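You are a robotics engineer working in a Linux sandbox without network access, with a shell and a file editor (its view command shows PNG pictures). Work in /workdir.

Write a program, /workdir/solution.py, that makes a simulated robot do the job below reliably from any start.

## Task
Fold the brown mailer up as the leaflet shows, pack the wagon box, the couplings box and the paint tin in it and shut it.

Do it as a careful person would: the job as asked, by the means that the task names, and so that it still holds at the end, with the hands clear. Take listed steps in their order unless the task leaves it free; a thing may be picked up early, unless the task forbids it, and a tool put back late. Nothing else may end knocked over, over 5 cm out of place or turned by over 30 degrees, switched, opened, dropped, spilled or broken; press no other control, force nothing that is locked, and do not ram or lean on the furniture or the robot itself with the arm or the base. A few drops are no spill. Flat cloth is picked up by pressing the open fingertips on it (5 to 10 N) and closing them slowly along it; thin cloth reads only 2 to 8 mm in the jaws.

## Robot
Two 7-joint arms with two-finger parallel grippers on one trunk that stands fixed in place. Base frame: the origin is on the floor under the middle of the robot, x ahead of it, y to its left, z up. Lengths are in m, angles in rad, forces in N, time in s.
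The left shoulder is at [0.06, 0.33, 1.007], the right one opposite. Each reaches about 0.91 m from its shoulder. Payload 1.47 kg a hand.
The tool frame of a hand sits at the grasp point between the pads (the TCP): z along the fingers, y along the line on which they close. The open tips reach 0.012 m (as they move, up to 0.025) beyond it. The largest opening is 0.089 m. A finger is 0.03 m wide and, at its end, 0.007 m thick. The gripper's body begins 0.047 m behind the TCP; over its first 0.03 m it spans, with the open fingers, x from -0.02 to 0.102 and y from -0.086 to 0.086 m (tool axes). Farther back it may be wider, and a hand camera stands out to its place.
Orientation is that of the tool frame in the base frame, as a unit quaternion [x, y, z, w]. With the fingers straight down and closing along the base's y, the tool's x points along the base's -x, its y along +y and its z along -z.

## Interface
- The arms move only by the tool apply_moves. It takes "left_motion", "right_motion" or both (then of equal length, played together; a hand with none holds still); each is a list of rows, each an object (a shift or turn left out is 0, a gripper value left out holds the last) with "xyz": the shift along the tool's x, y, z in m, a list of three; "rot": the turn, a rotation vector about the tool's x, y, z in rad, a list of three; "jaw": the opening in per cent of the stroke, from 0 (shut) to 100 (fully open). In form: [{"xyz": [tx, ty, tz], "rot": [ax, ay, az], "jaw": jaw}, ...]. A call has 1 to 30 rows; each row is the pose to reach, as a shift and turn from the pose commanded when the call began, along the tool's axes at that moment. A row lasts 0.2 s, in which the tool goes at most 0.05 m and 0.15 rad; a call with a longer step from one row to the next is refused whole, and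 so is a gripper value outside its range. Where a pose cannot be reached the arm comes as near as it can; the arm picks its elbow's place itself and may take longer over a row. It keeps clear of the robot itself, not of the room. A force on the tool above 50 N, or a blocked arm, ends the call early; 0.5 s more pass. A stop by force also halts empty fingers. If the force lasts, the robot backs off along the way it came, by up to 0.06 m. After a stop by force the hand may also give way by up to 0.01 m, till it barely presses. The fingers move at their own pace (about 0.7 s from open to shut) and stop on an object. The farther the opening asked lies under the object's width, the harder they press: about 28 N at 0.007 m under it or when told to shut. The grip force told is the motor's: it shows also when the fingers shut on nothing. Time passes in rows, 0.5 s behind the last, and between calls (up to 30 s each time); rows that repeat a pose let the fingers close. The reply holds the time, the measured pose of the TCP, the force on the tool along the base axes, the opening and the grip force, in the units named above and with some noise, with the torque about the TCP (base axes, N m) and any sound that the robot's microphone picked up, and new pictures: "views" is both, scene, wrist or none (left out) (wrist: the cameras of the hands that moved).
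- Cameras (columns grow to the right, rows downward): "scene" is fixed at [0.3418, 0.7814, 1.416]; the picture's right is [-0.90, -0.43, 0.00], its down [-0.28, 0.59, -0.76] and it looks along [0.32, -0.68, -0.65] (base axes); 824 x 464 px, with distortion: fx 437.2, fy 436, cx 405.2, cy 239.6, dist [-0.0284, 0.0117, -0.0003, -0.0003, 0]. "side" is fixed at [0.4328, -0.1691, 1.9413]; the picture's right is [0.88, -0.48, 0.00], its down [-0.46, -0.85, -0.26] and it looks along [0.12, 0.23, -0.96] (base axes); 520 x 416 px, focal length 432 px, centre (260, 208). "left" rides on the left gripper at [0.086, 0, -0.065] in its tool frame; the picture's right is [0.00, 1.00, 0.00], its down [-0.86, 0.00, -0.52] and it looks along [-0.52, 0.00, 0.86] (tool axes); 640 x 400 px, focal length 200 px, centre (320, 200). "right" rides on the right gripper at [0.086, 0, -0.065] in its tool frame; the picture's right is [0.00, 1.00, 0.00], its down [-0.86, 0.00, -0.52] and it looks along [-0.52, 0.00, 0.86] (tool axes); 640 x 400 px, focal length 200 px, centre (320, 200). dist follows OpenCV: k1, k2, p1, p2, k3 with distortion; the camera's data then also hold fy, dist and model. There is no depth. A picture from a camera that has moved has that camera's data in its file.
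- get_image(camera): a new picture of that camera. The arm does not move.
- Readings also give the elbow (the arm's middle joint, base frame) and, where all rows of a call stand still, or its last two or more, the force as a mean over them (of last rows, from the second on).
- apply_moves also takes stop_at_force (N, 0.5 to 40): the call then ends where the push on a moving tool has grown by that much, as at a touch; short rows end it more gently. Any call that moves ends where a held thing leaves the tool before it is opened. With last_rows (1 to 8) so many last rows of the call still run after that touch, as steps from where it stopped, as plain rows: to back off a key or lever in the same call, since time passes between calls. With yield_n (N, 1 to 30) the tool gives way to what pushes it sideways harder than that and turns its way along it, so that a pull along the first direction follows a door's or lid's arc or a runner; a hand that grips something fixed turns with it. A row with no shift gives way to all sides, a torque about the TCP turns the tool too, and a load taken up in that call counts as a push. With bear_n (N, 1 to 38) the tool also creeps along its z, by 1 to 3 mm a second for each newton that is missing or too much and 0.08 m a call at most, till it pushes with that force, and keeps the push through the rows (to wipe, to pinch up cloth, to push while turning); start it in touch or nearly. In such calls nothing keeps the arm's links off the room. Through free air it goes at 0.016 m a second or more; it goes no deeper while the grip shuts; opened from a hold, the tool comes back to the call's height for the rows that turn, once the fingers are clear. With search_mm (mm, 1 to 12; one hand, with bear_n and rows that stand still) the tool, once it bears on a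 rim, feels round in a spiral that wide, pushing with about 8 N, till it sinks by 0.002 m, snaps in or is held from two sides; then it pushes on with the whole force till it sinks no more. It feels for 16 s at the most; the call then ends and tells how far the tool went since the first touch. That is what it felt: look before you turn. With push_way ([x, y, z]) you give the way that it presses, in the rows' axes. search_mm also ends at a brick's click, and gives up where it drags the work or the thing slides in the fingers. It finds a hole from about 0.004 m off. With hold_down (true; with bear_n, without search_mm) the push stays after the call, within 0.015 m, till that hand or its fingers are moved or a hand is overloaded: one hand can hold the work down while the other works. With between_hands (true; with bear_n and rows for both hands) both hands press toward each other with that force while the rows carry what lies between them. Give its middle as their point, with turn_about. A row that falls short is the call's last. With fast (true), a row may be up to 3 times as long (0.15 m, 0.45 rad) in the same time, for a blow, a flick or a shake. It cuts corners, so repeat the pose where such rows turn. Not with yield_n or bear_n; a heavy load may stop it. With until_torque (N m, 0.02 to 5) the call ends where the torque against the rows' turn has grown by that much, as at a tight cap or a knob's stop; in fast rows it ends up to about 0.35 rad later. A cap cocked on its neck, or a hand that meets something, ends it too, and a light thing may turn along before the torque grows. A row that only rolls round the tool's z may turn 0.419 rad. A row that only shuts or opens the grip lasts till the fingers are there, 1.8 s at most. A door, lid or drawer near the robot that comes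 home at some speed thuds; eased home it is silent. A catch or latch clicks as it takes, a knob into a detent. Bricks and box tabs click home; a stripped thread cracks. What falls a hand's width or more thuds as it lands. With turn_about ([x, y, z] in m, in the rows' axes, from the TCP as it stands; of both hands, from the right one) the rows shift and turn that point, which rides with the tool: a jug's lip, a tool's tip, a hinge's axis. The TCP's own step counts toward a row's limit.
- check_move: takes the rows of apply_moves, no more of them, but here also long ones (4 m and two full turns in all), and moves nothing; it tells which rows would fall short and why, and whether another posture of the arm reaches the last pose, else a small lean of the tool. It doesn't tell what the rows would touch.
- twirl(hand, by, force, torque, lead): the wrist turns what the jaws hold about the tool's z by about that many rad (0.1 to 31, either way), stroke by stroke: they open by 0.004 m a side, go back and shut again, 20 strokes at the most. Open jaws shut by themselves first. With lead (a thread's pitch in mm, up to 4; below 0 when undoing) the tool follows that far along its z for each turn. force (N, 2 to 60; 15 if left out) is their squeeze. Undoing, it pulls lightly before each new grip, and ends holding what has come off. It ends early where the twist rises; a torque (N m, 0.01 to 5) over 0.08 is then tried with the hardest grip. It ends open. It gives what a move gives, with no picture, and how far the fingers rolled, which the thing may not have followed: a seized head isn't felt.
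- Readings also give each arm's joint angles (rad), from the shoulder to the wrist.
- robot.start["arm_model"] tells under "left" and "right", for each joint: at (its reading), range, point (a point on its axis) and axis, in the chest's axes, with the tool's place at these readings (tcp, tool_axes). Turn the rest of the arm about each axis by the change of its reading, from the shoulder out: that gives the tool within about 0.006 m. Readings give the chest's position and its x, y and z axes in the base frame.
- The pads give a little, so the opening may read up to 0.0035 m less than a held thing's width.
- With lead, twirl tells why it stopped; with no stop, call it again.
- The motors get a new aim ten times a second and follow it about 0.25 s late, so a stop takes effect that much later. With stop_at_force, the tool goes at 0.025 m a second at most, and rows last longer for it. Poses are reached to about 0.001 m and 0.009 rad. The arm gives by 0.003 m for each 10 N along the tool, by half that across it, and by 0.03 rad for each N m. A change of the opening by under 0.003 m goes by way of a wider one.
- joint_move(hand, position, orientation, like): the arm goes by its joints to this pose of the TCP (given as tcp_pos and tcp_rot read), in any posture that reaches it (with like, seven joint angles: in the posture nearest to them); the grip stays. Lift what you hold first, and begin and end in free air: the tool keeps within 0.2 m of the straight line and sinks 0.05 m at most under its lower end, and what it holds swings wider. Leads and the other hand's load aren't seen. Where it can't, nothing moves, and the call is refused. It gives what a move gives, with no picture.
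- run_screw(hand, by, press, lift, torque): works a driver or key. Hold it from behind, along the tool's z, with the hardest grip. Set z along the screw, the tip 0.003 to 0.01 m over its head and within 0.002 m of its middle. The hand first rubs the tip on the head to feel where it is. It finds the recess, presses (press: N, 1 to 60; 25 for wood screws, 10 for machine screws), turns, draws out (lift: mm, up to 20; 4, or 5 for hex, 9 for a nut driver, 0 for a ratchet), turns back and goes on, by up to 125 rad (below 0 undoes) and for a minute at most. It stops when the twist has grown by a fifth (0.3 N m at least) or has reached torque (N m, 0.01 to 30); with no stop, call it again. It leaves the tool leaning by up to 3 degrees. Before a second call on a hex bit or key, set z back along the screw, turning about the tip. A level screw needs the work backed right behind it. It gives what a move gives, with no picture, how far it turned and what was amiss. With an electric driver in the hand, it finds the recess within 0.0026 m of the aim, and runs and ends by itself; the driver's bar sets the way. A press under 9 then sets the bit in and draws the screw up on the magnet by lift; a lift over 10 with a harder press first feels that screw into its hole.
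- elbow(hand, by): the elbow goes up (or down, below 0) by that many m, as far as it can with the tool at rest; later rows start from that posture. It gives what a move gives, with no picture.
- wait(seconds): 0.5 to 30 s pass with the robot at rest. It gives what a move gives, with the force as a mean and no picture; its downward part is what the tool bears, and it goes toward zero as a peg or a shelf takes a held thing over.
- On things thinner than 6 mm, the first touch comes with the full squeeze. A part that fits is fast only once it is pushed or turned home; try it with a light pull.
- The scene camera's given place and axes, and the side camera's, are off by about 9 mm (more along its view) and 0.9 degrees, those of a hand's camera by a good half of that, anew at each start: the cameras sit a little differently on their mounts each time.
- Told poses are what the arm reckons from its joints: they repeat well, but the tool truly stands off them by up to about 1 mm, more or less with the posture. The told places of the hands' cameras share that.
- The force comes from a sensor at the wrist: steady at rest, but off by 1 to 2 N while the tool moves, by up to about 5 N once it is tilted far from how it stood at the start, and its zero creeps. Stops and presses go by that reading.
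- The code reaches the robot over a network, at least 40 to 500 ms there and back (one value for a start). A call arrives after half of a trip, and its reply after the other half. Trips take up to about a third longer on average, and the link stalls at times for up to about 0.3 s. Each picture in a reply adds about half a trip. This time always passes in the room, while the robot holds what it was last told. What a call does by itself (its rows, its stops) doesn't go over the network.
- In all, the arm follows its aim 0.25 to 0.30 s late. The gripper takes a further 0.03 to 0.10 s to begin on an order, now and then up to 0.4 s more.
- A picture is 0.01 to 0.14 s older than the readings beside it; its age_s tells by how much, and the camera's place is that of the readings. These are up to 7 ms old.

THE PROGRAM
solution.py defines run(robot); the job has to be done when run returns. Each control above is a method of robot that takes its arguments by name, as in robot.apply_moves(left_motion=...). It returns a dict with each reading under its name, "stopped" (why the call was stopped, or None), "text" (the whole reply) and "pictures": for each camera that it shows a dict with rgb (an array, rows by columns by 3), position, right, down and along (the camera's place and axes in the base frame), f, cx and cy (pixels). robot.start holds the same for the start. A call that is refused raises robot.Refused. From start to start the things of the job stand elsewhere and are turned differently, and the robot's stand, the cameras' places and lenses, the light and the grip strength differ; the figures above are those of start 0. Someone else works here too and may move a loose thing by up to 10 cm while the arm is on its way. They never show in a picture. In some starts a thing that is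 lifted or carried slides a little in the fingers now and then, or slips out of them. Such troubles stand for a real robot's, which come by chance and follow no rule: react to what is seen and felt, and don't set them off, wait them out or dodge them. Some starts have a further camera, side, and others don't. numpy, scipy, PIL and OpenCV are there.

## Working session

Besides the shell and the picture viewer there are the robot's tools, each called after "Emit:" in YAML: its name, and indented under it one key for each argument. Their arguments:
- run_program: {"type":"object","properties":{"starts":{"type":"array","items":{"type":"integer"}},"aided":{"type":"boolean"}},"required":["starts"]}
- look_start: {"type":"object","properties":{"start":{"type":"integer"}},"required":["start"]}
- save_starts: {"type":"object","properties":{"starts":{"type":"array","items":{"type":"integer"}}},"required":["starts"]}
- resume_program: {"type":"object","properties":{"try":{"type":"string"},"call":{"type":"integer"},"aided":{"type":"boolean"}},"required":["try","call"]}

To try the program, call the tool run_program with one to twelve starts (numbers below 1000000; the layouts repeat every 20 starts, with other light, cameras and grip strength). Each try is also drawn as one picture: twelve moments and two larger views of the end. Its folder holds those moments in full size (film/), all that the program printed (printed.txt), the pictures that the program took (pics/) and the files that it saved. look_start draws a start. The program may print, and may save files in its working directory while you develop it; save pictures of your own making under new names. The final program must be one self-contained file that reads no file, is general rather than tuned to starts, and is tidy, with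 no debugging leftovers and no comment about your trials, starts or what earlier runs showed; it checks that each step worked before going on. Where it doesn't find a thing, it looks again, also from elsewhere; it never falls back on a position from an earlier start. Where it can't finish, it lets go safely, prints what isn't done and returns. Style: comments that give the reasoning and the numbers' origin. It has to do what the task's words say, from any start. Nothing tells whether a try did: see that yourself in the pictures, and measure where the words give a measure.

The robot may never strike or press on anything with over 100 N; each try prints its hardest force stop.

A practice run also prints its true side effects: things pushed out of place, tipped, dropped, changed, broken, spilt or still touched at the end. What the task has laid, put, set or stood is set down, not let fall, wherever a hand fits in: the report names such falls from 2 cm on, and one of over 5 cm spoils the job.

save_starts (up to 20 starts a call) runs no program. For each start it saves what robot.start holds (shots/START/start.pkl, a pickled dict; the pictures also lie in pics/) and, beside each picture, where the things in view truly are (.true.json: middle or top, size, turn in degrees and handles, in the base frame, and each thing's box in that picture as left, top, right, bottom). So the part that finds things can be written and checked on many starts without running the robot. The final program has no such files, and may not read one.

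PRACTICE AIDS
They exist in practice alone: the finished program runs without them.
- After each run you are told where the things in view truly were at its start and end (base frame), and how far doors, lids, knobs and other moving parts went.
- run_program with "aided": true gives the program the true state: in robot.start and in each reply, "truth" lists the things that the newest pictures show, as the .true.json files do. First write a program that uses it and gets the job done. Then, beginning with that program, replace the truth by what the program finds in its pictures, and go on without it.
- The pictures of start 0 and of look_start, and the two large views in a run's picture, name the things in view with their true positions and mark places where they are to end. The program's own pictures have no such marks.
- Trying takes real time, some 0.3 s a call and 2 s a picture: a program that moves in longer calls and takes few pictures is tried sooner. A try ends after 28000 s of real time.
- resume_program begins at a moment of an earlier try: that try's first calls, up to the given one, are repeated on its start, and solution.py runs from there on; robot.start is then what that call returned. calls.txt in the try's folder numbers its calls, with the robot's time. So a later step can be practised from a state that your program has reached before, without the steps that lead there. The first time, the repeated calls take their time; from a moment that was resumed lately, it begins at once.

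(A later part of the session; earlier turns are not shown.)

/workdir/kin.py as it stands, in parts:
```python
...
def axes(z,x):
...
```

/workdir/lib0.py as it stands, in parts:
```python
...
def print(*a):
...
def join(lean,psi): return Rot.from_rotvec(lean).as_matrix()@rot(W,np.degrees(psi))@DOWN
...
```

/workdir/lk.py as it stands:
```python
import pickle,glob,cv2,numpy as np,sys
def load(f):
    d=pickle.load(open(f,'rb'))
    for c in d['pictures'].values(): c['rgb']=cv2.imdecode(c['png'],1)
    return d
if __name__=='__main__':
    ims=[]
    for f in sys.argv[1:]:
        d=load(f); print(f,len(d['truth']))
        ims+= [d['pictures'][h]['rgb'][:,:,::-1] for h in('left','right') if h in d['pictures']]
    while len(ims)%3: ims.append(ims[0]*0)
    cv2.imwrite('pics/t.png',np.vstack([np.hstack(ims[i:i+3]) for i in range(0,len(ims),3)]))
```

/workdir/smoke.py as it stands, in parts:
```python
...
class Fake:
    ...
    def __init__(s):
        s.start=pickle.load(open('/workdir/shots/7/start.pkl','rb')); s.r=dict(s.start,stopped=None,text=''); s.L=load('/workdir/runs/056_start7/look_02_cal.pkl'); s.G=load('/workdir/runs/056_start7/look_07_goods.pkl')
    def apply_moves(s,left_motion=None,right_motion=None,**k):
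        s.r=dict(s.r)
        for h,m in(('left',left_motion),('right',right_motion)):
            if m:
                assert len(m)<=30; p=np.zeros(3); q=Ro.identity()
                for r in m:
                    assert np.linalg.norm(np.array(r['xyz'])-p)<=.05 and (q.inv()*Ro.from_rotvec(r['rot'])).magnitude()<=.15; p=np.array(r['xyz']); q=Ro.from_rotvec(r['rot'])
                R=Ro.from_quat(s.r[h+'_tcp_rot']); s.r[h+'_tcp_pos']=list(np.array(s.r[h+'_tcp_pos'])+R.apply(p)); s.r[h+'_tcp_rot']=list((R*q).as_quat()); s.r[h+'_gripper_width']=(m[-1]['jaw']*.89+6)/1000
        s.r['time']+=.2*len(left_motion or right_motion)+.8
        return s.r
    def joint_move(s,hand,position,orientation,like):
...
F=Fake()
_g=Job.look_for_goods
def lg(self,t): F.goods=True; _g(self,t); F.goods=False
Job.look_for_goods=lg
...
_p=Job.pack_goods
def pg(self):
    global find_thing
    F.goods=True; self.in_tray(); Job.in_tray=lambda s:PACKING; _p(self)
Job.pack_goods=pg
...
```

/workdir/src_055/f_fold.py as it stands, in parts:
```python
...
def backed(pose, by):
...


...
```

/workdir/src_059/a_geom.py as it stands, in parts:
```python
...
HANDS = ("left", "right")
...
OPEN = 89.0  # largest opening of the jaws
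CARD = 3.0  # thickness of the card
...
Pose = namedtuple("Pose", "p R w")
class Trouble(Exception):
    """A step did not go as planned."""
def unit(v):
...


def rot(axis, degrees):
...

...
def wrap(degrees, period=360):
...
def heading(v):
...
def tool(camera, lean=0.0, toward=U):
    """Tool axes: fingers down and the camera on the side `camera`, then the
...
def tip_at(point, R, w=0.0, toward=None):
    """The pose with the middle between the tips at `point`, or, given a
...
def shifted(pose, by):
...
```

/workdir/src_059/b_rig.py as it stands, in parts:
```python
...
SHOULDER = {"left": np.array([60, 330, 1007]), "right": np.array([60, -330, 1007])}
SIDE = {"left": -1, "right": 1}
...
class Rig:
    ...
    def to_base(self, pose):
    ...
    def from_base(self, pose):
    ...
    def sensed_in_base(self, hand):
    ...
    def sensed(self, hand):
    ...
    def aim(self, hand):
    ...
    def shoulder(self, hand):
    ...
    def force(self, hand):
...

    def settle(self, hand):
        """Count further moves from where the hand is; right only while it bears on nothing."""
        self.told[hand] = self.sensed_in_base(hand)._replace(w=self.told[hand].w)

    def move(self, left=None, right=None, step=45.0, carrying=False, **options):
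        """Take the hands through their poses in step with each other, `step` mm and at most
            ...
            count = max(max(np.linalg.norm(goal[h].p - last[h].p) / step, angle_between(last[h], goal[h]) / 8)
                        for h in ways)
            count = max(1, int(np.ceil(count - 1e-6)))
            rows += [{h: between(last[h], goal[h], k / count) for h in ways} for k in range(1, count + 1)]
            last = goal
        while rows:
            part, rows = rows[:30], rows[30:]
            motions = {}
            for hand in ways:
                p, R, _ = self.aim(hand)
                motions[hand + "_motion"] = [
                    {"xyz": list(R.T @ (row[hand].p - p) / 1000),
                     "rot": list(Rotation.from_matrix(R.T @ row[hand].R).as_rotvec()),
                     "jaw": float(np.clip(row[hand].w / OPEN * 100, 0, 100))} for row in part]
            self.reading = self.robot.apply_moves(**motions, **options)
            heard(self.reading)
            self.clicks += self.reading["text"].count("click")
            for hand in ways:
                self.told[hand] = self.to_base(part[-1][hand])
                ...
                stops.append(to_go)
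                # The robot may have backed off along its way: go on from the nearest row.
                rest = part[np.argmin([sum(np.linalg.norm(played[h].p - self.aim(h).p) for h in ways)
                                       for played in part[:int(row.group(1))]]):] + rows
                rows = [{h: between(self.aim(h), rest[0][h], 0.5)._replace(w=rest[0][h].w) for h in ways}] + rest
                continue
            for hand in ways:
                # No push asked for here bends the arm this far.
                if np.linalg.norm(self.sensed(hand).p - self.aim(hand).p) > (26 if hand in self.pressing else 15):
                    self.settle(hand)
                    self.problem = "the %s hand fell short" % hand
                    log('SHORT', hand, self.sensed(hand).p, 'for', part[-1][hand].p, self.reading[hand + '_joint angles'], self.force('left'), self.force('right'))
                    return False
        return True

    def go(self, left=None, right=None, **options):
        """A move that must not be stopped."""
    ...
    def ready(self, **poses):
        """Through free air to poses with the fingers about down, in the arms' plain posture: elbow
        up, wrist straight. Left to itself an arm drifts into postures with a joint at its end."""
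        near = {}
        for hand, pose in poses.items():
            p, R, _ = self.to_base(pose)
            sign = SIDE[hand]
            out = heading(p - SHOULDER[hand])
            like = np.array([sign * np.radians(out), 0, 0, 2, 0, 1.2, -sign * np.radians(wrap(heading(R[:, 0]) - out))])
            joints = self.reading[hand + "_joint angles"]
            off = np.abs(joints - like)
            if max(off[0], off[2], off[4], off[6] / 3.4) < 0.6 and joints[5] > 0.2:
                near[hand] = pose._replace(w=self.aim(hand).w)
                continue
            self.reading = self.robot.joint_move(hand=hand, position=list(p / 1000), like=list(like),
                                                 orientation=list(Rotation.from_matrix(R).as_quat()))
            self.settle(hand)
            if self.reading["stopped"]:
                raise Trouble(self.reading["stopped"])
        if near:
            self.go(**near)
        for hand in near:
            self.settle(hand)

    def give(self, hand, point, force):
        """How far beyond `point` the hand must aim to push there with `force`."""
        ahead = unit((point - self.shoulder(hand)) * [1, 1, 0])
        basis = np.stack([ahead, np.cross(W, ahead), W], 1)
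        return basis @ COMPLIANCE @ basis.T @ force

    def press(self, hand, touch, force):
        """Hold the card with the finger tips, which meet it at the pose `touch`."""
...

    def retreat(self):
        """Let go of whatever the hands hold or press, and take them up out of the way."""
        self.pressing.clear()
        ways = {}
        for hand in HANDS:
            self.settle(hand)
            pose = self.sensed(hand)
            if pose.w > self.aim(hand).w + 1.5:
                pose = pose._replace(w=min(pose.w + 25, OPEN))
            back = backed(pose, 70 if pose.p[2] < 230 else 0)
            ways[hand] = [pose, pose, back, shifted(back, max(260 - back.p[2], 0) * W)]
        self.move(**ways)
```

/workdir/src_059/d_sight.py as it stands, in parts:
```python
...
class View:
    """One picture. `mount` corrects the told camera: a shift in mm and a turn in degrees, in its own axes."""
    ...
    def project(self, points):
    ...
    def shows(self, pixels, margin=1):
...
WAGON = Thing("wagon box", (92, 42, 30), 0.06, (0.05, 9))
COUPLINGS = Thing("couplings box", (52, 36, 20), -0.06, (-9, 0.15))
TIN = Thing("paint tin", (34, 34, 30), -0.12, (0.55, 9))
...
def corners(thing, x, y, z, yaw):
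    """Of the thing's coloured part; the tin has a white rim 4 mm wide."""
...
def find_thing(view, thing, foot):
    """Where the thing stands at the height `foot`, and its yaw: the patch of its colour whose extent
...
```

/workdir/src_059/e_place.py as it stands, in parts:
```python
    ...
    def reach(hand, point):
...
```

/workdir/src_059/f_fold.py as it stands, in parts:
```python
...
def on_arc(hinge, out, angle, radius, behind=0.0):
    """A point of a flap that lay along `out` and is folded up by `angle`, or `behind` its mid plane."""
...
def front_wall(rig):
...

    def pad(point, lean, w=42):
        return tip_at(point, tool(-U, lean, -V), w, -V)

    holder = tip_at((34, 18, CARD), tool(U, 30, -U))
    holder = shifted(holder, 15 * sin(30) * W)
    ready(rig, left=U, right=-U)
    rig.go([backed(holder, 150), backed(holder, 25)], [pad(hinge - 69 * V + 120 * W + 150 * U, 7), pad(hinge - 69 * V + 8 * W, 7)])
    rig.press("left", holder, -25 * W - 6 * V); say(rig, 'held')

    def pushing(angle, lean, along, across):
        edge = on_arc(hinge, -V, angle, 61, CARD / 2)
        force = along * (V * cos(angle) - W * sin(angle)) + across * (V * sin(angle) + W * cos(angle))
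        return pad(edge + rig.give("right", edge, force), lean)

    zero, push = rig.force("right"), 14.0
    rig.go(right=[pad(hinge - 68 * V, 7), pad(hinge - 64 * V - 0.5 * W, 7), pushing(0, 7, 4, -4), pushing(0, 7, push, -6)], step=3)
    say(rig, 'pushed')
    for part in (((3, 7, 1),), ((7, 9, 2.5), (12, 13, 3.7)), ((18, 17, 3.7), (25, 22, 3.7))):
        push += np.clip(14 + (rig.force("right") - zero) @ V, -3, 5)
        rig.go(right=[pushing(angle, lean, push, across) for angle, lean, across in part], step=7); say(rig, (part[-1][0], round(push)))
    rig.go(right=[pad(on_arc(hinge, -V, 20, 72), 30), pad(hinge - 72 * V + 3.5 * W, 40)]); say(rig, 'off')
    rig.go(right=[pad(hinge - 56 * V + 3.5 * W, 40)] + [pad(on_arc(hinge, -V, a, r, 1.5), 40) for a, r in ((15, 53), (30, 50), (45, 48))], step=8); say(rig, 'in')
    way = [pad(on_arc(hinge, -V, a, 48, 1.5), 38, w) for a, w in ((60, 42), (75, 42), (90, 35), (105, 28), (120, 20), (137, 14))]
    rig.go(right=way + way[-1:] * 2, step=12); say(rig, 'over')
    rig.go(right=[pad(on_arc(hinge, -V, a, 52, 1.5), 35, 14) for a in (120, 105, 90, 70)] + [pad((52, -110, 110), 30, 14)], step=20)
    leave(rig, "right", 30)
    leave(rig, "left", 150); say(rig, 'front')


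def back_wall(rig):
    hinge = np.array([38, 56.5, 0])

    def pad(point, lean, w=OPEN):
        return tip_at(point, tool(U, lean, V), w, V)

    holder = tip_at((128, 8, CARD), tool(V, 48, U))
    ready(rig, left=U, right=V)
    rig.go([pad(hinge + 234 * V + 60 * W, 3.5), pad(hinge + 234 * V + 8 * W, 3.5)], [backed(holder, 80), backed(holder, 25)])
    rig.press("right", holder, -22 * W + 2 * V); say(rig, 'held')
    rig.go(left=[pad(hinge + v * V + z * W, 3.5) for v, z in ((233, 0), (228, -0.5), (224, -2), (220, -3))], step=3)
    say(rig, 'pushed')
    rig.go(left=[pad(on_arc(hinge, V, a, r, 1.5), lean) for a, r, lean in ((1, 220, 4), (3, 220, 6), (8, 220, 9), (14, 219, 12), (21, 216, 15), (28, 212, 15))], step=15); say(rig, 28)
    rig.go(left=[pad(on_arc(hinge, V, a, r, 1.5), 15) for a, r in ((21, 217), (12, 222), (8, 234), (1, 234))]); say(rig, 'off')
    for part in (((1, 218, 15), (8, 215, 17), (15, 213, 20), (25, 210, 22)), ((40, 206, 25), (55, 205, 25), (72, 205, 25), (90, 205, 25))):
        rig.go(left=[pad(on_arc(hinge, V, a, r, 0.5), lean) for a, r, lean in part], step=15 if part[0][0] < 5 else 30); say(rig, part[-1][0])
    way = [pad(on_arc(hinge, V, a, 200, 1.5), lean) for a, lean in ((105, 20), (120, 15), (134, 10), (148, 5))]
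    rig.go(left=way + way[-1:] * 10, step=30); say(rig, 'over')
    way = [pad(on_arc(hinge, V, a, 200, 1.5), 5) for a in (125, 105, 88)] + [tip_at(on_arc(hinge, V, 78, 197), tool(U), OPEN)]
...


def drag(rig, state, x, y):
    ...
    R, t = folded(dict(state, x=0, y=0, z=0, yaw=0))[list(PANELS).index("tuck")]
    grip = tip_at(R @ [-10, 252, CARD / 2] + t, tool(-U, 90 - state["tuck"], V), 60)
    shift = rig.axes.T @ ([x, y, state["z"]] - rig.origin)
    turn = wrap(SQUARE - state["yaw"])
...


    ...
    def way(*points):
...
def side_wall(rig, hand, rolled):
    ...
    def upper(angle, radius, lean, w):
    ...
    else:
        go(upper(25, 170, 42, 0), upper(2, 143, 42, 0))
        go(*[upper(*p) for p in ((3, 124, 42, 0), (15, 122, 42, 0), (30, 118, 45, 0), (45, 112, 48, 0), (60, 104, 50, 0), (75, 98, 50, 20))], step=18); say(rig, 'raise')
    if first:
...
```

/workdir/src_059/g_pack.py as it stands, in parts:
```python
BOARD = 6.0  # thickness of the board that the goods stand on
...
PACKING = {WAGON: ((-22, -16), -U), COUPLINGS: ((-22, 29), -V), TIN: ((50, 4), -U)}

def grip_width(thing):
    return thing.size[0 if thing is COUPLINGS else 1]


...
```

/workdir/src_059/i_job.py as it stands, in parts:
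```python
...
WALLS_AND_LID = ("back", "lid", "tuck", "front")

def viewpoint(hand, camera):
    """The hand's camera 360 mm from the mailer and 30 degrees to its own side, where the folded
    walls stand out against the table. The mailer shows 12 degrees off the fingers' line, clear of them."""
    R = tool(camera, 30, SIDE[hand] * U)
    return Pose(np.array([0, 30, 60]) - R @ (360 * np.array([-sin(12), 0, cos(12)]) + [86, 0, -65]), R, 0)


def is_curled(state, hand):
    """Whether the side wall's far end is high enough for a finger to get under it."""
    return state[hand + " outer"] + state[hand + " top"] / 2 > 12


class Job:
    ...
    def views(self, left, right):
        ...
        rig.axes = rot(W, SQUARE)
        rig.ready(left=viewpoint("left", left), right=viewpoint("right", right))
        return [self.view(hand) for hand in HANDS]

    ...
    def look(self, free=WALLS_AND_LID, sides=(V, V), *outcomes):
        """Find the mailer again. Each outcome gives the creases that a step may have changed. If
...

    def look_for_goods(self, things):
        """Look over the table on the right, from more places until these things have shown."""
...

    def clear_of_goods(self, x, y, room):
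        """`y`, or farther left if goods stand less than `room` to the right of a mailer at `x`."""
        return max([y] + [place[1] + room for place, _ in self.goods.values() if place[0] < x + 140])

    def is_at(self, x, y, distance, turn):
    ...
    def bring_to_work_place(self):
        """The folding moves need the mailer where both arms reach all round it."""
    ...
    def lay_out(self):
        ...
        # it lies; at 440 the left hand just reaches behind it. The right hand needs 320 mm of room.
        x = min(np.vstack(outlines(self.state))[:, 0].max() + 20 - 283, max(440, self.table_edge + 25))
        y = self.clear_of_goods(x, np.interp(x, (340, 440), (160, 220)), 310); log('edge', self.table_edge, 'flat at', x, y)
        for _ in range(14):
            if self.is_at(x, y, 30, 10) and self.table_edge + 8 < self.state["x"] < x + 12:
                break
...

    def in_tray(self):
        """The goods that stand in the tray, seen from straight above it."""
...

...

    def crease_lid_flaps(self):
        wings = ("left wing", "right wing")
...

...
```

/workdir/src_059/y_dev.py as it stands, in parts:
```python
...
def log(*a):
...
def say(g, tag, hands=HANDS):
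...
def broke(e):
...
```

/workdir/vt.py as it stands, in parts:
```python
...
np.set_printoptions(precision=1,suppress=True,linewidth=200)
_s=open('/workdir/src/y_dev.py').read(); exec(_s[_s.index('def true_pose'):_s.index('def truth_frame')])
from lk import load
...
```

```bash
cd /workdir && python3 - <<'E'
p='src/b_rig.py'; s=open(p).read()
s=s.replace('''(26 if hand in self.pressing else 15):
                    self.settle(hand)
''','''(26 if hand in self.pressing else 15):
                    self.settle(*ways)
''').replace('''                for hand in ways:
                    self.settle(hand)
                self.problem = stop''','''                self.settle(*ways)
                self.problem = stop''')
s=s.replace('''    def settle(self, hand):
        """Count further moves from where the hand is; right only while it bears on nothing."""
        self.told[hand] = self.sensed_in_base(hand)._replace(w=self.told[hand].w)
''','''    def settle(self, *hands):
        """Count further moves from where the hands are; right only while they bear on nothing."""
        for hand in hands:
            self.told[hand] = self.sensed_in_base(hand)._replace(w=self.told[hand].w)
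''')
a=s.index('        near = {}\n'); b=s.index('    def give(')
s=s[:a]+'''        self.settle(*poses)
        near = {}
        for hand, pose in poses.items():
            joints = self.reading[hand + "_joint angles"]
            off = np.abs(joints - self.plain_posture(hand, pose))
            if max(off[0], off[2], off[4], off[6] / 3.4) < 0.6 and joints[5] > 0.2:
                near[hand] = pose._replace(w=self.aim(hand).w)
            else:
                self.by_joints(hand, pose)
        if near and not self.move(**near):
            for hand, pose in near.items():
                self.by_joints(hand, pose)
        self.settle(*poses)

    def plain_posture(self, hand, pose):
        p, R, _ = self.to_base(pose)
        out = heading(p - SHOULDER[hand])
        return np.array([SIDE[hand] * np.radians(out), 0, 0, 2, 0, 1.2, -SIDE[hand] * np.radians(wrap(heading(R[:, 0]) - out))])

    def by_joints(self, hand, pose):
        p, R, _ = self.to_base(pose)
        try:
            self.reading = self.robot.joint_move(hand=hand, position=list(p / 1000), like=list(self.plain_posture(hand, pose)),
                                                 orientation=list(Rotation.from_matrix(R).as_quat()))
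        except self.robot.Refused as refusal:
            raise Trouble(refusal)
        self.settle(hand)
        if self.reading["stopped"]:
            raise Trouble(self.reading["stopped"])

'''+s[b:]
a=s.index('    def retreat(')
s=s[:a]+'''    def retreat(self):
        """Let go of whatever the hands hold or press, and take them up out of the way, a holder last."""
        order = sorted(HANDS, key=lambda hand: hand in self.pressing)
        self.pressing.clear()
        for hand in order:
            self.settle(hand)
            pose = self.sensed(hand)
            if pose.w > self.aim(hand).w + 1.5:
                pose = pose._replace(w=min(pose.w + 25, OPEN))
            self.move(**{hand: [pose, pose, backed(pose, 70 if pose.p[2] < 230 else 0)]})
            self.settle(hand)
            # Toward the shoulder too, in case the arm is at the end of its reach.
            inward = self.shoulder(hand) - self.aim(hand).p
            inward = unit(inward * [1, 1, 0]) * np.interp(np.hypot(*inward[:2]), (450, 650), (0, 80))
            self.move(**{hand: shifted(self.aim(hand), inward + max(260 - self.aim(hand).p[2], 0) * W)})
            self.settle(hand)
'''
open(p,'w').write(s)

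p='src/e_place.py'; s=open(p).read()
s=s.replace('''    for hand in HANDS:
        rig.settle(hand)
''','''    rig.settle(*HANDS)
''')
open(p,'w').write(s)

p='src/f_fold.py'; s=open(p).read()
s=s.replace('''rig.go(left=[pad(on_arc(hinge, V, a, r, 1.5), 15) for a, r in ((21, 217), (12, 222), (8, 234), (1, 234))])''','''rig.go(left=[pad(on_arc(hinge, V, a, r, 1.5), lean) for a, r, lean in ((21, 217, 15), (12, 222, 9), (8, 234, 6), (1, 233, 6))])''')
s=s.replace('''    grip = tip_at(R @ [-10, 252, CARD / 2] + t, tool(-U, 90 - state["tuck"], V), 60)
''','''    tips = R @ [-10, 252, CARD / 2] + t
    # In line with the tuck, as far as the wrist, 170 mm up the hand, stays in reach.
    spare = 620 - np.hypot(*(tips - rig.shoulder("left"))[:2])
    grip = tip_at(tips, tool(-U, min(90 - state["tuck"], np.degrees(np.arcsin(np.clip(spare / 170, -0.1, 1)))), V), 60)
''')
s=s.replace('''go(upper(25, 170, 42, 0), upper(2, 143, 42, 0))
        go(*[upper(*p) for p in ((3, 124, 42, 0), (15, 122, 42, 0),''','''go(upper(28, 170, 40, 0), upper(11, 146, 40, 0))
        go(*[upper(*p) for p in ((11, 123, 40, 0), (18, 121, 42, 0),''')
s=s.replace('''rig.press("left", holder, -25 * W - 6 * V); say(rig, 'held')
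''','''rig.press("left", holder, -27 * W - 5 * V); say(rig, 'held')
    held = rig.aim("left")
    braced = shifted(held, rig.give("left", holder.p, -5 * V))
''').replace('''rig.go(right=[pad(hinge - 68 * V, 7),''','''rig.go([held] * 3 + [braced], [pad(hinge - 68 * V, 7),''').replace('''rig.go(right=[pad(on_arc(hinge, -V, 20, 72), 30),''','''rig.go(held, [pad(on_arc(hinge, -V, 20, 72), 30),''')
open(p,'w').write(s)

p='src/g_pack.py'; s=open(p).read()
a=s.index('def grip_width')
s=s[:a]+'''def grip_height(thing):
    """Of the tips over the thing's foot: 13 mm down a box's sides, and below the middle of the
    tin, so that it is held even if it lies on its side."""
    return 11 if thing is TIN else thing.size[2] - 13


def grip_on(rig, thing, place, yaw, others):
    """The right hand's pose round a thing at `place` and `yaw` (base frame), and its lean."""
    out = unit((place - SHOULDER["right"]) * [1, 1, 0])
    if thing is TIN:  # any way round: keep the fingers off the nearest other thing
        camera = min((other - place for other in others), key=np.linalg.norm) * [1, 1, 0] if others else out
        camera = camera if np.linalg.norm(camera) < 90 else out
    else:
        camera = rot(W, yaw + (90 if thing is COUPLINGS else 0)) @ U
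    camera = rig.axes.T @ unit(camera) * (1 if camera @ out >= 0 else -1)
    # Upright, the hand reaches 700 mm from the shoulder.
    lean = np.interp(np.linalg.norm((place - SHOULDER["right"])[:2]), (680, 780), (0, 22))
    tips = rig.axes.T @ (place - rig.origin) + grip_height(thing) * W
    return tip_at(tips, tool(camera, lean, -camera), thing.size[0 if thing is COUPLINGS else 1]), lean


def is_in_tray(point):
    return (abs(point[:2]) < (85, 56)).all()


def holds(rig):
    """The goods are 20 mm or more across, whichever way they lie."""
    return rig.aim("right").w == 0 and rig.sensed("right").w > 15


def set_down(rig, pose):
    """Lower the load toward `pose` until it touches. False if it meets something on the way."""
    if not rig.move(right=shifted(pose, 14 * W), stop_at_force=6, carrying=True):
        return False
    rig.move(right=shifted(pose, -10 * W), stop_at_force=3, step=4, carrying=True); say(rig, 'down'); log(rig.sensed('right').p - pose.p)
    return True


def pack(rig, thing, pick, lean):
    """Carry a thing from the pose `pick` to its place in the tray and set it down."""
    spot, camera = PACKING[thing]
    wide = pick._replace(w=min(pick.w + (14 if is_in_tray(pick.p) else 28), OPEN))
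    rig.go(right=[shifted(wide, z * W) for z in (110, 70)])
    rig.move(right=wide, stop_at_force=8, carrying=True); say(rig, 'at')
    shut = rig.aim("right")._replace(w=0)
    rig.go(right=[shut] * 2); say(rig, 'grip'); log(rig.sensed('right').w, rig.force('right'))
    if not holds(rig):
        raise Trouble("the %s is not in the jaws" % thing.name)
    place = tip_at((*spot, CARD + grip_height(thing)), tool(camera, lean, -camera), pick.w)._replace(w=0)
    lifted, over = shifted(shut, 85 * W), shifted(place, 85 * W)
    # The wrist rolls the way that keeps its camera from passing the shoulder, where its joint ends.
    out = heading(pick.p - rig.shoulder("right"))
    first, last = (wrap(heading(pose.R[:, 0]) - out) for pose in (lifted, over))
    half = Pose(over.p * [0, 0, 1] + [170, -16, 0], rot(W, (last - first) / 2) @ lifted.R, 0)
    placed = rig.move(right=[lifted, half, over], carrying=True) and set_down(rig, place)
    if not placed and holds(rig):  # something is in the way: back to where it stood
        rig.move(right=[shifted(rig.aim("right"), max(over.p[2] - rig.aim("right").p[2], 0) * W), half, lifted], carrying=True)
        set_down(rig, shut)
    let_go = rig.aim("right")._replace(w=max(rig.sensed("right").w, pick.w) + 8)
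    rig.go(right=[let_go] * 2 + [shifted(let_go, 100 * W), shifted(let_go, 130 * W + 60 * U)]); say(rig, 'packed')
    if not placed:
        raise Trouble(rig.problem)
'''
open(p,'w').write(s)

p='src/i_job.py'; s=open(p).read()
a=s.index('    def look_for_goods'); b=s.index('    def clear_of_goods')
s=s[:a]+'''    def sight(self, view, thing):
        """Note where the thing stands, if the view shows it."""
        found = find_thing(view, thing, self.state["z"] + BOARD)
        if found and is_in_tray(self.rig.axes.T @ (found[0] - self.rig.origin)):
            found = find_thing(view, thing, self.state["z"] + CARD)
        log(thing.name, found and (self.rig.axes.T @ (found[0] - self.rig.origin), round(found[1])))
        if found:
            self.goods[thing] = found
        return bool(found)

    def look_for_goods(self, things, tray=False):
        """Look into the tray, if asked, and over the table on the right, from more places until these things have shown."""
        rig, missing = self.rig, list(things)
        poses = [tip_at((u, v, 170), tool(-U), 60) for u, v in ((30, -10), (70, -25)) if tray]
        poses += [rig.from_base(tip_at((x, y, self.state["z"] + 300), tool(V), 60))
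                  for x, y in ((520, -160), (400, -230), (600, -60), (600, -300), (380, -30))]
        for pose in poses:
            rig.ready(right=pose)
            view = self.view("right")
            missing = [thing for thing in missing if not self.sight(view, thing)]
            if not missing:
                return
        raise Trouble("the %s is not to be seen" % missing[0].name)

'''+s[b:]
s=s.replace('''for place, _ in self.goods.values() if place[0] < x + 140])''','''for place, _ in self.goods.values()
                          if place[0] < x + 140 and not is_in_tray(self.rig.axes.T @ (place - self.rig.origin))])''')
a=s.index('    def in_tray'); b=s.index('    def crease_lid_flaps')
s=s[:a]+'''    def is_packed(self, thing, distance=10, turn=12):
        """Whether the thing stands near enough to its place to leave room for the others."""
        place, yaw = self.goods[thing]
        off = (self.rig.axes.T @ (place - self.rig.origin))[:2] - PACKING[thing][0]
        return np.linalg.norm(off) < distance and (thing is TIN or abs(wrap(yaw - self.state["yaw"], 180)) < turn)

    def fetch(self, thing):
        """Look again from just over the thing, in case it has been moved, and pack it."""
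        rig = self.rig

        def grip():
            return grip_on(rig, thing, *self.goods[thing], [at[0] for other, at in self.goods.items() if other is not thing])

        for _ in range(4):
            pick, before = grip()[0], self.goods[thing][0]
            rig.ready(right=shifted(pick, 110 * W))
            rig.go(right=shifted(pick._replace(w=min(pick.w + 28, OPEN)), 110 * W))
            if not self.sight(self.view("right"), thing):
                self.look_for_goods([thing], tray=True)
            if np.linalg.norm(self.goods[thing][0] - before) < 20:
                break
        pack(rig, thing, *grip())

    def pack_goods(self):
        # Nearer the right arm, which has to reach across the box to shut it.
        x = max(430, self.table_edge + 75)
        self.work_place = x, self.clear_of_goods(x, 130, 215)
        self.bring_to_work_place()
        for count, thing in enumerate(PACKING, 1):
            for tries in range(7):
                # A thing that has slipped into the tray and can't be set right may stay if it lies inside.
                if self.is_packed(thing) or tries > 3 and self.is_packed(thing, 40, 90):
                    break
                try:
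                    self.fetch(thing)
                except Trouble as trouble:
                    print("Broke off:", trouble); broke(trouble)
                    self.rig.retreat()
                self.look(WALLS_AND_LID[:3], (-V, V))
                self.look_for_goods(list(PACKING)[:count], tray=True)
            else:
                raise Trouble("the %s could not be put in" % thing.name)
        if not all(is_in_tray(self.rig.axes.T @ (place - self.rig.origin)) for place, _ in self.goods.values()):
            raise Trouble("not all of the goods are in the tray")

'''+s[b:]
s=s.replace('''def viewpoint(hand, camera):
    """The hand's camera 360 mm from the mailer and 30 degrees to its own side''','''def viewpoint(hand, camera, lean):
    """The hand's camera 360 mm from the mailer and `lean` degrees to its own side''').replace("tool(camera, 30, SIDE[hand] * U)","tool(camera, lean, SIDE[hand] * U)")
s=s.replace('''rig.ready(left=viewpoint("left", left), right=viewpoint("right", right))''','''# From 30 degrees a far wall hides a lid that is ajar by up to 10 degrees; from 55, by 4.
        lean = 55 if self.state["lid"] > 120 else 30
        rig.ready(left=viewpoint("left", left, lean), right=viewpoint("right", right, lean))''')
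s=s.replace("max(440, self.table_edge + 25))","max(440, self.table_edge + 18))").replace("np.interp(x, (340, 440), (160, 220))","np.interp(x, (340, 440, 450), (160, 220, 255))").replace("self.table_edge + 8 <","self.table_edge + 6 <")
s=s.replace('state[hand + " top"] / 2 > 12','state[hand + " top"] / 2 > 16')
open(p,'w').write(s)

p='src/y_dev.py'; s=open(p).read()
s=s.replace("    snd = [","    m += ''.join(f' J{h[0]}{np.array(o[h + \"_joint angles\"])}' for h in HANDS if abs(o[h + '_joint angles'][2]) > 1.5)\n    snd = [")
open(p,'w').write(s)
p='smoke.py'; s=open(p).read()
s=s.replace("text='')","text='click')").replace("(m[-1]['jaw']*.89+6)/1000","(m[-1]['jaw']*.89+(30 if s.goods else 6))/1000").replace("def lg(self,t): F.goods=True; _g(self,t); F.goods=False","def lg(self,t,tray=False):\n    g=F.goods; F.goods=True; _g(self,t,tray); F.goods=g\n    if tray: self.goods.update({k:(self.rig.origin+self.rig.axes@[*PACKING[k][0],3],self.state['yaw']) for k in t})").replace("F.goods=True; self.in_tray(); Job.in_tray=lambda s:PACKING; _p(self)","F.goods=True; _p(self); F.goods=False")
open(p,'w').write(s)
E
./mk && python3 smoke.py | tail; grep -h -E "^(curl|off) " runs/059_*/log.txt | grep -oE "low=[0-9]+ lwt=[0-9]+" | sort | uniq -c | sort -k2 | head -8; ./lh 059 35 "curl" "bend" | grep -E "LOOK|^off|^curl" | sed -E 's/ (l|r)(fe|be)=[0-9]+//g' | cut -c1-160
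```

```text
built 1502 lines 19:57:14
The mailer is folded, packed and shut.
608.7999999999997
      2 low=13 lwt=19
      4 low=14 lwt=19
      4 low=14 lwt=20
      2 low=14 lwt=21
      2 low=15 lwt=20
      2 low=18 lwt=16
      4 low=18 lwt=19
      1 low=18 lwt=20
curl t=316 R e[-3 4 15] F[2 -2 19] w0 | bw=66 fw=65 l=9 M[1 0 1] 0 0
off t=318 R e[-3 4 15] F[2 -1 19] w0 | bw=66 fw=65 lwt=11 l=9 M[1 0 1] 0 0
LOOK v28 t=333 (438,218,739.6,-89) err[-0.5 0.6 0.1] front=64 back=65 lid=76 tuck=76 lt=13
curl t=362 R e[-5 4 15] F[1 0 19] w0 | bw=66 fw=65 liw=11 low=60 lwt=26 M[1 0 1] 0 0
off t=364 R e[-5 4 15] F[2 0 20] w0 | bw=66 fw=65 liw=4 low=27 lwt=13 l=9 M[1 0 1] 0 0
LOOK v30 t=379 (437,217,739.6,-89) err[0.1 0.5 0.2] front=64 back=65 lid=76 tuck=76 lo=23 lt=22
```

```bash
cd /workdir && cat > g8.py <<'E'
exec(open('vt.py').read())
# cache views that could show goods
V_=[]
for run in sorted(glob.glob('runs/05[789]_*')):
    fs=sorted(glob.glob(run+'/view_*right.pkl'))
    if 'start29' in run: fs=[f for f in fs if int(f[-13:-10])<64]
    for f in fs:
        d=load(f); p=d['pictures']['right']
        if p['along'][2]<-0.84 and abs(p['right'][2])<0.02 and any(t.name in d['truth'] for t in (WAGON,COUPLINGS,TIN)):
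            V_.append((run[5:]+':'+f[-13:-10],View('right',p,d['state']['z'],d['mounts']['right']),d))
print(len(V_))
for T in eval(sys.argv[1]):
    if T.name=='paint tin': TIN=T
    ok=0; miss=[]; bad=[]; err=[]
    for n,v,d in V_:
        t=d['truth'].get(T.name); c=t and np.array(t['centre'])*1000
        r=find_thing(v,T,c[2]-T.size[2]/2 if t else d['state']['z']+6)
        vis=t and v.shows(v.project(corners(T,c[0],c[1],c[2]-15,t['yaw'])),3).all() and np.hypot(*(c-v.position)[:2])<220
        if r and t and np.hypot(*(r[0]-c)[:2])<12: ok+=1; err+=[np.hypot(*(r[0]-c)[:2])] if vis else []
        elif r: bad.append((n,t and round(np.hypot(*(r[0]-c)[:2]))))
        elif vis: miss.append(n)
    print(T,ok,'err %.1f %.1f'%(np.mean(err),max(err)),'miss',len(miss),miss[:7],'bad',len(bad),bad[:7])
E
timeout 560 python3 g8.py "[WAGON,COUPLINGS,TIN,TIN._replace(red=(0.4,9)),TIN._replace(red=(0.3,9),hue=-0.09),TIN._replace(red=(0.3,9),hue=-0.07)]"
```

```text
177
Thing(name='wagon box', size=(92, 42, 30), hue=0.06, red=(0.05, 9)) 93 err 1.6 4.1 miss 0 [] bad 3 [('057_start7:010', 1027), ('059_start31:011', 1089), ('059_start32:010', 932)]
Thing(name='couplings box', size=(52, 36, 20), hue=-0.06, red=(-9, 0.15)) 108 err 1.4 3.9 miss 4 ['057_start5:004', '057_start8:035', '059_start35:004', '059_start36:004'] bad 1 [('059_start30:014', 1140)]
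Thing(name='paint tin', size=(34, 34, 30), hue=-0.12, red=(0.55, 9)) 105 err 2.3 6.3 miss 14 ['057_start13:004', '057_start3:004', '057_start3:036', '057_start5:005', '057_start8:033', '059_start29:056', '059_start29:060'] bad 1 [('057_start7:008', 990)]
Thing(name='paint tin', size=(34, 34, 30), hue=-0.12, red=(0.4, 9)) 105 err 2.3 6.3 miss 14 ['057_start13:004', '057_start3:004', '057_start3:036', '057_start5:005', '057_start8:033', '059_start29:056', '059_start29:060'] bad 1 [('057_start7:008', 990)]
Thing(name='paint tin', size=(34, 34, 30), hue=-0.09, red=(0.3, 9)) 113 err 2.2 6.4 miss 8 ['057_start13:004', '057_start3:004', '057_start3:036', '057_start5:005', '059_start31:004', '059_start33:004', '059_start35:040'] bad 1 [('057_start7:008', 987)]
Thing(name='paint tin', size=(34, 34, 30), hue=-0.07, red=(0.3, 9)) 117 err 2.2 6.7 miss 3 ['057_start3:004', '059_start31:004', '059_start36:005'] bad 2 [('057_start7:008', 986), ('059_start31:037', 12)]
```

```bash
cd /workdir && wc -l src/*.py && cat mk && cat src/a_geom.py src/b_rig.py
```

```text
   82 src/a_geom.py
  188 src/b_rig.py
   84 src/c_shape.py
  268 src/d_sight.py
   61 src/e_place.py
  228 src/f_fold.py
   70 src/g_pack.py
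  128 src/h_shut.py
  326 src/i_job.py
   64 src/y_dev.py
 1499 total
#!/usr/bin/env python3
# mk [until=step] [from=run_startN:step]  -> dev build ;  mk final -> stripped build
import sys,glob,re,pickle,py_compile,time,os
os.chdir('/workdir'); a=dict((x.split('=')+[''])[:2] for x in sys.argv[1:])
s=''.join(open(f).read() for f in sorted(glob.glob('src/[a-x]_*.py')))
if 'final' in a:
    D='(say|log|heard|keep|report|broke|mark|DEBUG)'
    out=[]
    for l in s.split('\n'):
        if re.match(r'\s*'+D+r'[(.\[ ]',l) or 'steps = begin(' in l: continue
        out.append(re.sub(r'; '+D+r'\(.*','',l))
    s=re.sub(r'\n{4,}','\n\n\n','\n'.join(out)).rstrip()+'\n'
else:
    res=[]
    for one in a['from'].split(',') if 'from' in a else []:
        run,step=one.split(':'); f=glob.glob(f'runs/{run}/job_*{step}*.pkl'); assert len(f)==1,f
        blob=open(f[0],'rb').read(); name=f[0].split('job_')[1][:-4].replace('_',' '); res.append((name,blob,float([l for l in open(f'runs/{run}/log.txt') if l.startswith('STEP '+name)][0].split('t=')[1]))); print('resume',run,'call',pickle.loads(blob)['call'])
    s+=open('src/y_dev.py').read()+f"RESUME = {res!r}\nUNTIL = {a.get('until')!r}\n"
open('solution.py','w').write(s); py_compile.compile('solution.py',doraise=True); print('built',len(s.split('\n')),'lines',time.strftime('%T'))
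import re
from collections import namedtuple

import cv2
import numpy as np
from scipy.optimize import least_squares
from scipy.spatial.transform import Rotation

HANDS = ("left", "right")
U, V, W = np.eye(3)
OPEN = 89.0  # largest opening of the jaws
CARD = 3.0  # thickness of the card

# A hand's pose: place of the TCP, tool axes as columns, opening of the jaws.
Pose = namedtuple("Pose", "p R w")


class Trouble(Exception):
    """A step did not go as planned."""


def unit(v):
    v = np.asarray(v, float)
    return v / np.linalg.norm(v)


def rot(axis, degrees):
    return Rotation.from_rotvec(unit(axis) * np.radians(degrees)).as_matrix()


def sin(degrees):
    return np.sin(np.radians(degrees))


def cos(degrees):
    return np.cos(np.radians(degrees))


def wrap(degrees, period=360):
    return (degrees + period / 2) % period - period / 2


def heading(v):
    return np.degrees(np.arctan2(v[1], v[0]))


def tool(camera, lean=0.0, toward=U):
    """Tool axes: fingers down and the camera on the side `camera`, then the
    wrist leant by `lean` degrees toward the level direction `toward`."""
    x = unit(camera)
    return rot(np.cross(W, toward), lean) @ np.stack([x, np.cross(-W, x), -W], 1)


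def tip_length(w):
    """How far the tips reach beyond the TCP: the fingers swing on links 55 mm
    long, which gives the data sheet's 12 mm when open and 24.5 mm when shut."""
    return np.sqrt(55 ** 2 - (w / 2 - 9) ** 2) - 29.9


def tip_at(point, R, w=0.0, toward=None):
    """The pose with the middle between the tips at `point`, or, given a
    direction, with the tip of the pad that lies on that side."""
    side = 0 if toward is None else np.sign(R[:, 1] @ toward)
    return Pose(np.asarray(point, float) - R @ [0, side * w / 2, tip_length(w)], R, w)


def shifted(pose, by):
    return Pose(pose.p + by, pose.R, pose.w)


def backed(pose, by):
    return shifted(pose, -by * pose.R[:, 2])


def between(a, b, t):
    turn = Rotation.from_matrix(b.R @ a.R.T).as_rotvec()
    return Pose(a.p + (b.p - a.p) * t, Rotation.from_rotvec(turn * t).as_matrix() @ a.R, a.w + (b.w - a.w) * t)


def angle_between(a, b):
    return np.degrees(Rotation.from_matrix(b.R @ a.R.T).magnitude())


# How far the arm gives, in mm for each N, away from its shoulder, across that and upward.
# The joints' give adds to the wrist's, and couples the first and the last.
COMPLIANCE = np.array([[0.6, 0, 0.24], [0, 0.7, 0], [0.24, 0, 0.49]])

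SHOULDER = {"left": np.array([60, 330, 1007]), "right": np.array([60, -330, 1007])}
SIDE = {"left": -1, "right": 1}
OTHER = {"left": "right", "right": "left"}


class Rig:
    """Moves the two hands. Poses are in mm in the work frame, which is set on the mailer."""

    def __init__(self, robot):
        self.robot = robot
        self.reading = robot.start
        self.origin, self.axes = np.zeros(3), np.eye(3)
        self.told = {hand: self.sensed_in_base(hand) for hand in HANDS}
        self.pressing = set()
        self.problem = None
        self.clicks = 0

    def to_base(self, pose):
        return Pose(self.origin + self.axes @ pose.p, self.axes @ pose.R, pose.w)

    def from_base(self, pose):
        return Pose(self.axes.T @ (pose.p - self.origin), self.axes.T @ pose.R, pose.w)

    def sensed_in_base(self, hand):
        return Pose(np.array(self.reading[hand + "_tcp_pos"]) * 1000,
                    Rotation.from_quat(self.reading[hand + "_tcp_rot"]).as_matrix(),
                    float(np.clip(self.reading[hand + "_gripper_width"] * 1000, 0, OPEN)))

    def sensed(self, hand):
        return self.from_base(self.sensed_in_base(hand))

    def aim(self, hand):
        return self.from_base(self.told[hand])

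    def shoulder(self, hand):
        return self.axes.T @ (SHOULDER[hand] - self.origin)

    def force(self, hand):
        return self.axes.T @ np.array(self.reading[hand + "_force"])

    def settle(self, *hands):
        """Count further moves from where the hands are; right only while they bear on nothing."""
        for hand in hands:
            self.told[hand] = self.sensed_in_base(hand)._replace(w=self.told[hand].w)

    def move(self, left=None, right=None, step=45.0, carrying=False, **options):
        """Take the hands through their poses in step with each other, `step` mm and at most
        8 degrees a row (the limits are 50 mm and 8.6 degrees). False if the robot stopped."""
        ways = {hand: [way] if isinstance(way, Pose) else list(way)
                for hand, way in zip(HANDS, (left, right)) if way is not None}
        for hand in self.pressing:  # without rows an arm would ease off
            ways.setdefault(hand, [self.aim(hand)])
        last = {hand: self.aim(hand) for hand in ways}
        rows, stops = [], []
        for i in range(max(len(way) for way in ways.values())):
            goal = {hand: way[min(i, len(way) - 1)] for hand, way in ways.items()}
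            count = max(max(np.linalg.norm(goal[h].p - last[h].p) / step, angle_between(last[h], goal[h]) / 8)
                        for h in ways)
            count = max(1, int(np.ceil(count - 1e-6)))
            rows += [{h: between(last[h], goal[h], k / count) for h in ways} for k in range(1, count + 1)]
            last = goal
        while rows:
            part, rows = rows[:30], rows[30:]
            motions = {}
            for hand in ways:
                p, R, _ = self.aim(hand)
                motions[hand + "_motion"] = [
                    {"xyz": list(R.T @ (row[hand].p - p) / 1000),
                     "rot": list(Rotation.from_matrix(R.T @ row[hand].R).as_rotvec()),
                     "jaw": float(np.clip(row[hand].w / OPEN * 100, 0, 100))} for row in part]
            self.reading = self.robot.apply_moves(**motions, **options)
            heard(self.reading)
            self.clicks += self.reading["text"].count("click")
            for hand in ways:
                self.told[hand] = self.to_base(part[-1][hand])
            stop = self.reading["stopped"]
            if stop:
                self.settle(*ways)
                self.problem = stop
                # Card that slides out from between the fingers is reported like a dropped load, and
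                # a finger that skids on card can jolt the force sensor. Neither is an obstacle,
                # unless the robot stops at the same place again.
                row = re.search(r"row (\d+)", stop)
                if carrying or not row or not re.search("left the tool|passed its limit", stop):
                    return False
                to_go = len(part + rows) - int(row.group(1))
                log('RESUME', stop[:70], to_go)
                if len(stops) == 3 or "passed its limit" in stop and stops and stops[-1] - to_go < 2:
                    return False
                stops.append(to_go)
                # The robot may have backed off along its way: go on from the nearest row.
                rest = part[np.argmin([sum(np.linalg.norm(played[h].p - self.aim(h).p) for h in ways)
                                       for played in part[:int(row.group(1))]]):] + rows
                rows = [{h: between(self.aim(h), rest[0][h], 0.5)._replace(w=rest[0][h].w) for h in ways}] + rest
                continue
            for hand in ways:
                # No push asked for here bends the arm this far.
                if np.linalg.norm(self.sensed(hand).p - self.aim(hand).p) > (26 if hand in self.pressing else 15):
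                    self.settle(*ways)
                    self.problem = "the %s hand fell short" % hand
                    log('SHORT', hand, self.sensed(hand).p, 'for', part[-1][hand].p, self.reading[hand + '_joint angles'], self.force('left'), self.force('right'))
                    return False
        return True

    def go(self, left=None, right=None, **options):
        """A move that must not be stopped."""
        if not self.move(left, right, **options):
            raise Trouble(self.problem)

    def ready(self, **poses):
        """Through free air to poses with the fingers about down, in the arms' plain posture: elbow
        up, wrist straight. Left to itself an arm drifts into postures with a joint at its end."""
        self.settle(*poses)
        near = {}
        for hand, pose in poses.items():
            joints = self.reading[hand + "_joint angles"]
            off = np.abs(joints - self.plain_posture(hand, pose))
            if max(off[0], off[2], off[4], off[6] / 3.4) < 0.6 and joints[5] > 0.2:
                near[hand] = pose._replace(w=self.aim(hand).w)
            else:
                self.by_joints(hand, pose)
        if near and not self.move(**near):
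            for hand, pose in near.items():
                self.by_joints(hand, pose)
        self.settle(*poses)

    def plain_posture(self, hand, pose):
        p, R, _ = self.to_base(pose)
        out = heading(p - SHOULDER[hand])
        return np.array([SIDE[hand] * np.radians(out), 0, 0, 2, 0, 1.2, -SIDE[hand] * np.radians(wrap(heading(R[:, 0]) - out))])

    def by_joints(self, hand, pose):
        p, R, _ = self.to_base(pose)
        try:
            self.reading = self.robot.joint_move(hand=hand, position=list(p / 1000), like=list(self.plain_posture(hand, pose)),
                                                 orientation=list(Rotation.from_matrix(R).as_quat()))
        except self.robot.Refused as refusal:
            raise Trouble(refusal)
        self.settle(hand)
        if self.reading["stopped"]:
            raise Trouble(self.reading["stopped"])

    def give(self, hand, point, force):
        """How far beyond `point` the hand must aim to push there with `force`."""
        ahead = unit((point - self.shoulder(hand)) * [1, 1, 0])
        basis = np.stack([ahead, np.cross(W, ahead), W], 1)
        return basis @ COMPLIANCE @ basis.T @ force

    def press(self, hand, touch, force):
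        """Hold the card with the finger tips, which meet it at the pose `touch`."""
        self.go(**{hand: shifted(touch, 6 * W)})
        self.settle(hand)
        zero = self.force(hand)
        self.pressing.add(hand)
        # Straight down at first, or the tips would skid before they bite.
        full = self.give(hand, touch.p, force)
        self.go(**{hand: [shifted(touch, full * [0.2, 0.2, 0.4]), shifted(touch, full)]}, step=7)
        for _ in range(2):
            missing = force + self.force(hand) - zero
            if np.linalg.norm(missing) < 3.5:
                break
            self.go(**{hand: shifted(self.aim(hand), np.clip(self.give(hand, touch.p, missing), -5, 5))})

    def unpress(self, hand, then=()):
        self.pressing.discard(hand)
        self.go(**{hand: [shifted(self.sensed(hand), 12 * W), *then]})

    def retreat(self):
        """Let go of whatever the hands hold or press, and take them up out of the way, a holder last."""
        order = sorted(HANDS, key=lambda hand: hand in self.pressing)
        self.pressing.clear()
        for hand in order:
            self.settle(hand)
            pose = self.sensed(hand)
            if pose.w > self.aim(hand).w + 1.5:
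                pose = pose._replace(w=min(pose.w + 25, OPEN))
            self.move(**{hand: [pose, pose, backed(pose, 70 if pose.p[2] < 230 else 0)]})
            self.settle(hand)
            # Toward the shoulder too, in case the arm is at the end of its reach.
            inward = self.shoulder(hand) - self.aim(hand).p
            inward = unit(inward * [1, 1, 0]) * np.interp(np.hypot(*inward[:2]), (450, 650), (0, 80))
            self.move(**{hand: shifted(self.aim(hand), inward + max(260 - self.aim(hand).p[2], 0) * W)})
            self.settle(hand)
```

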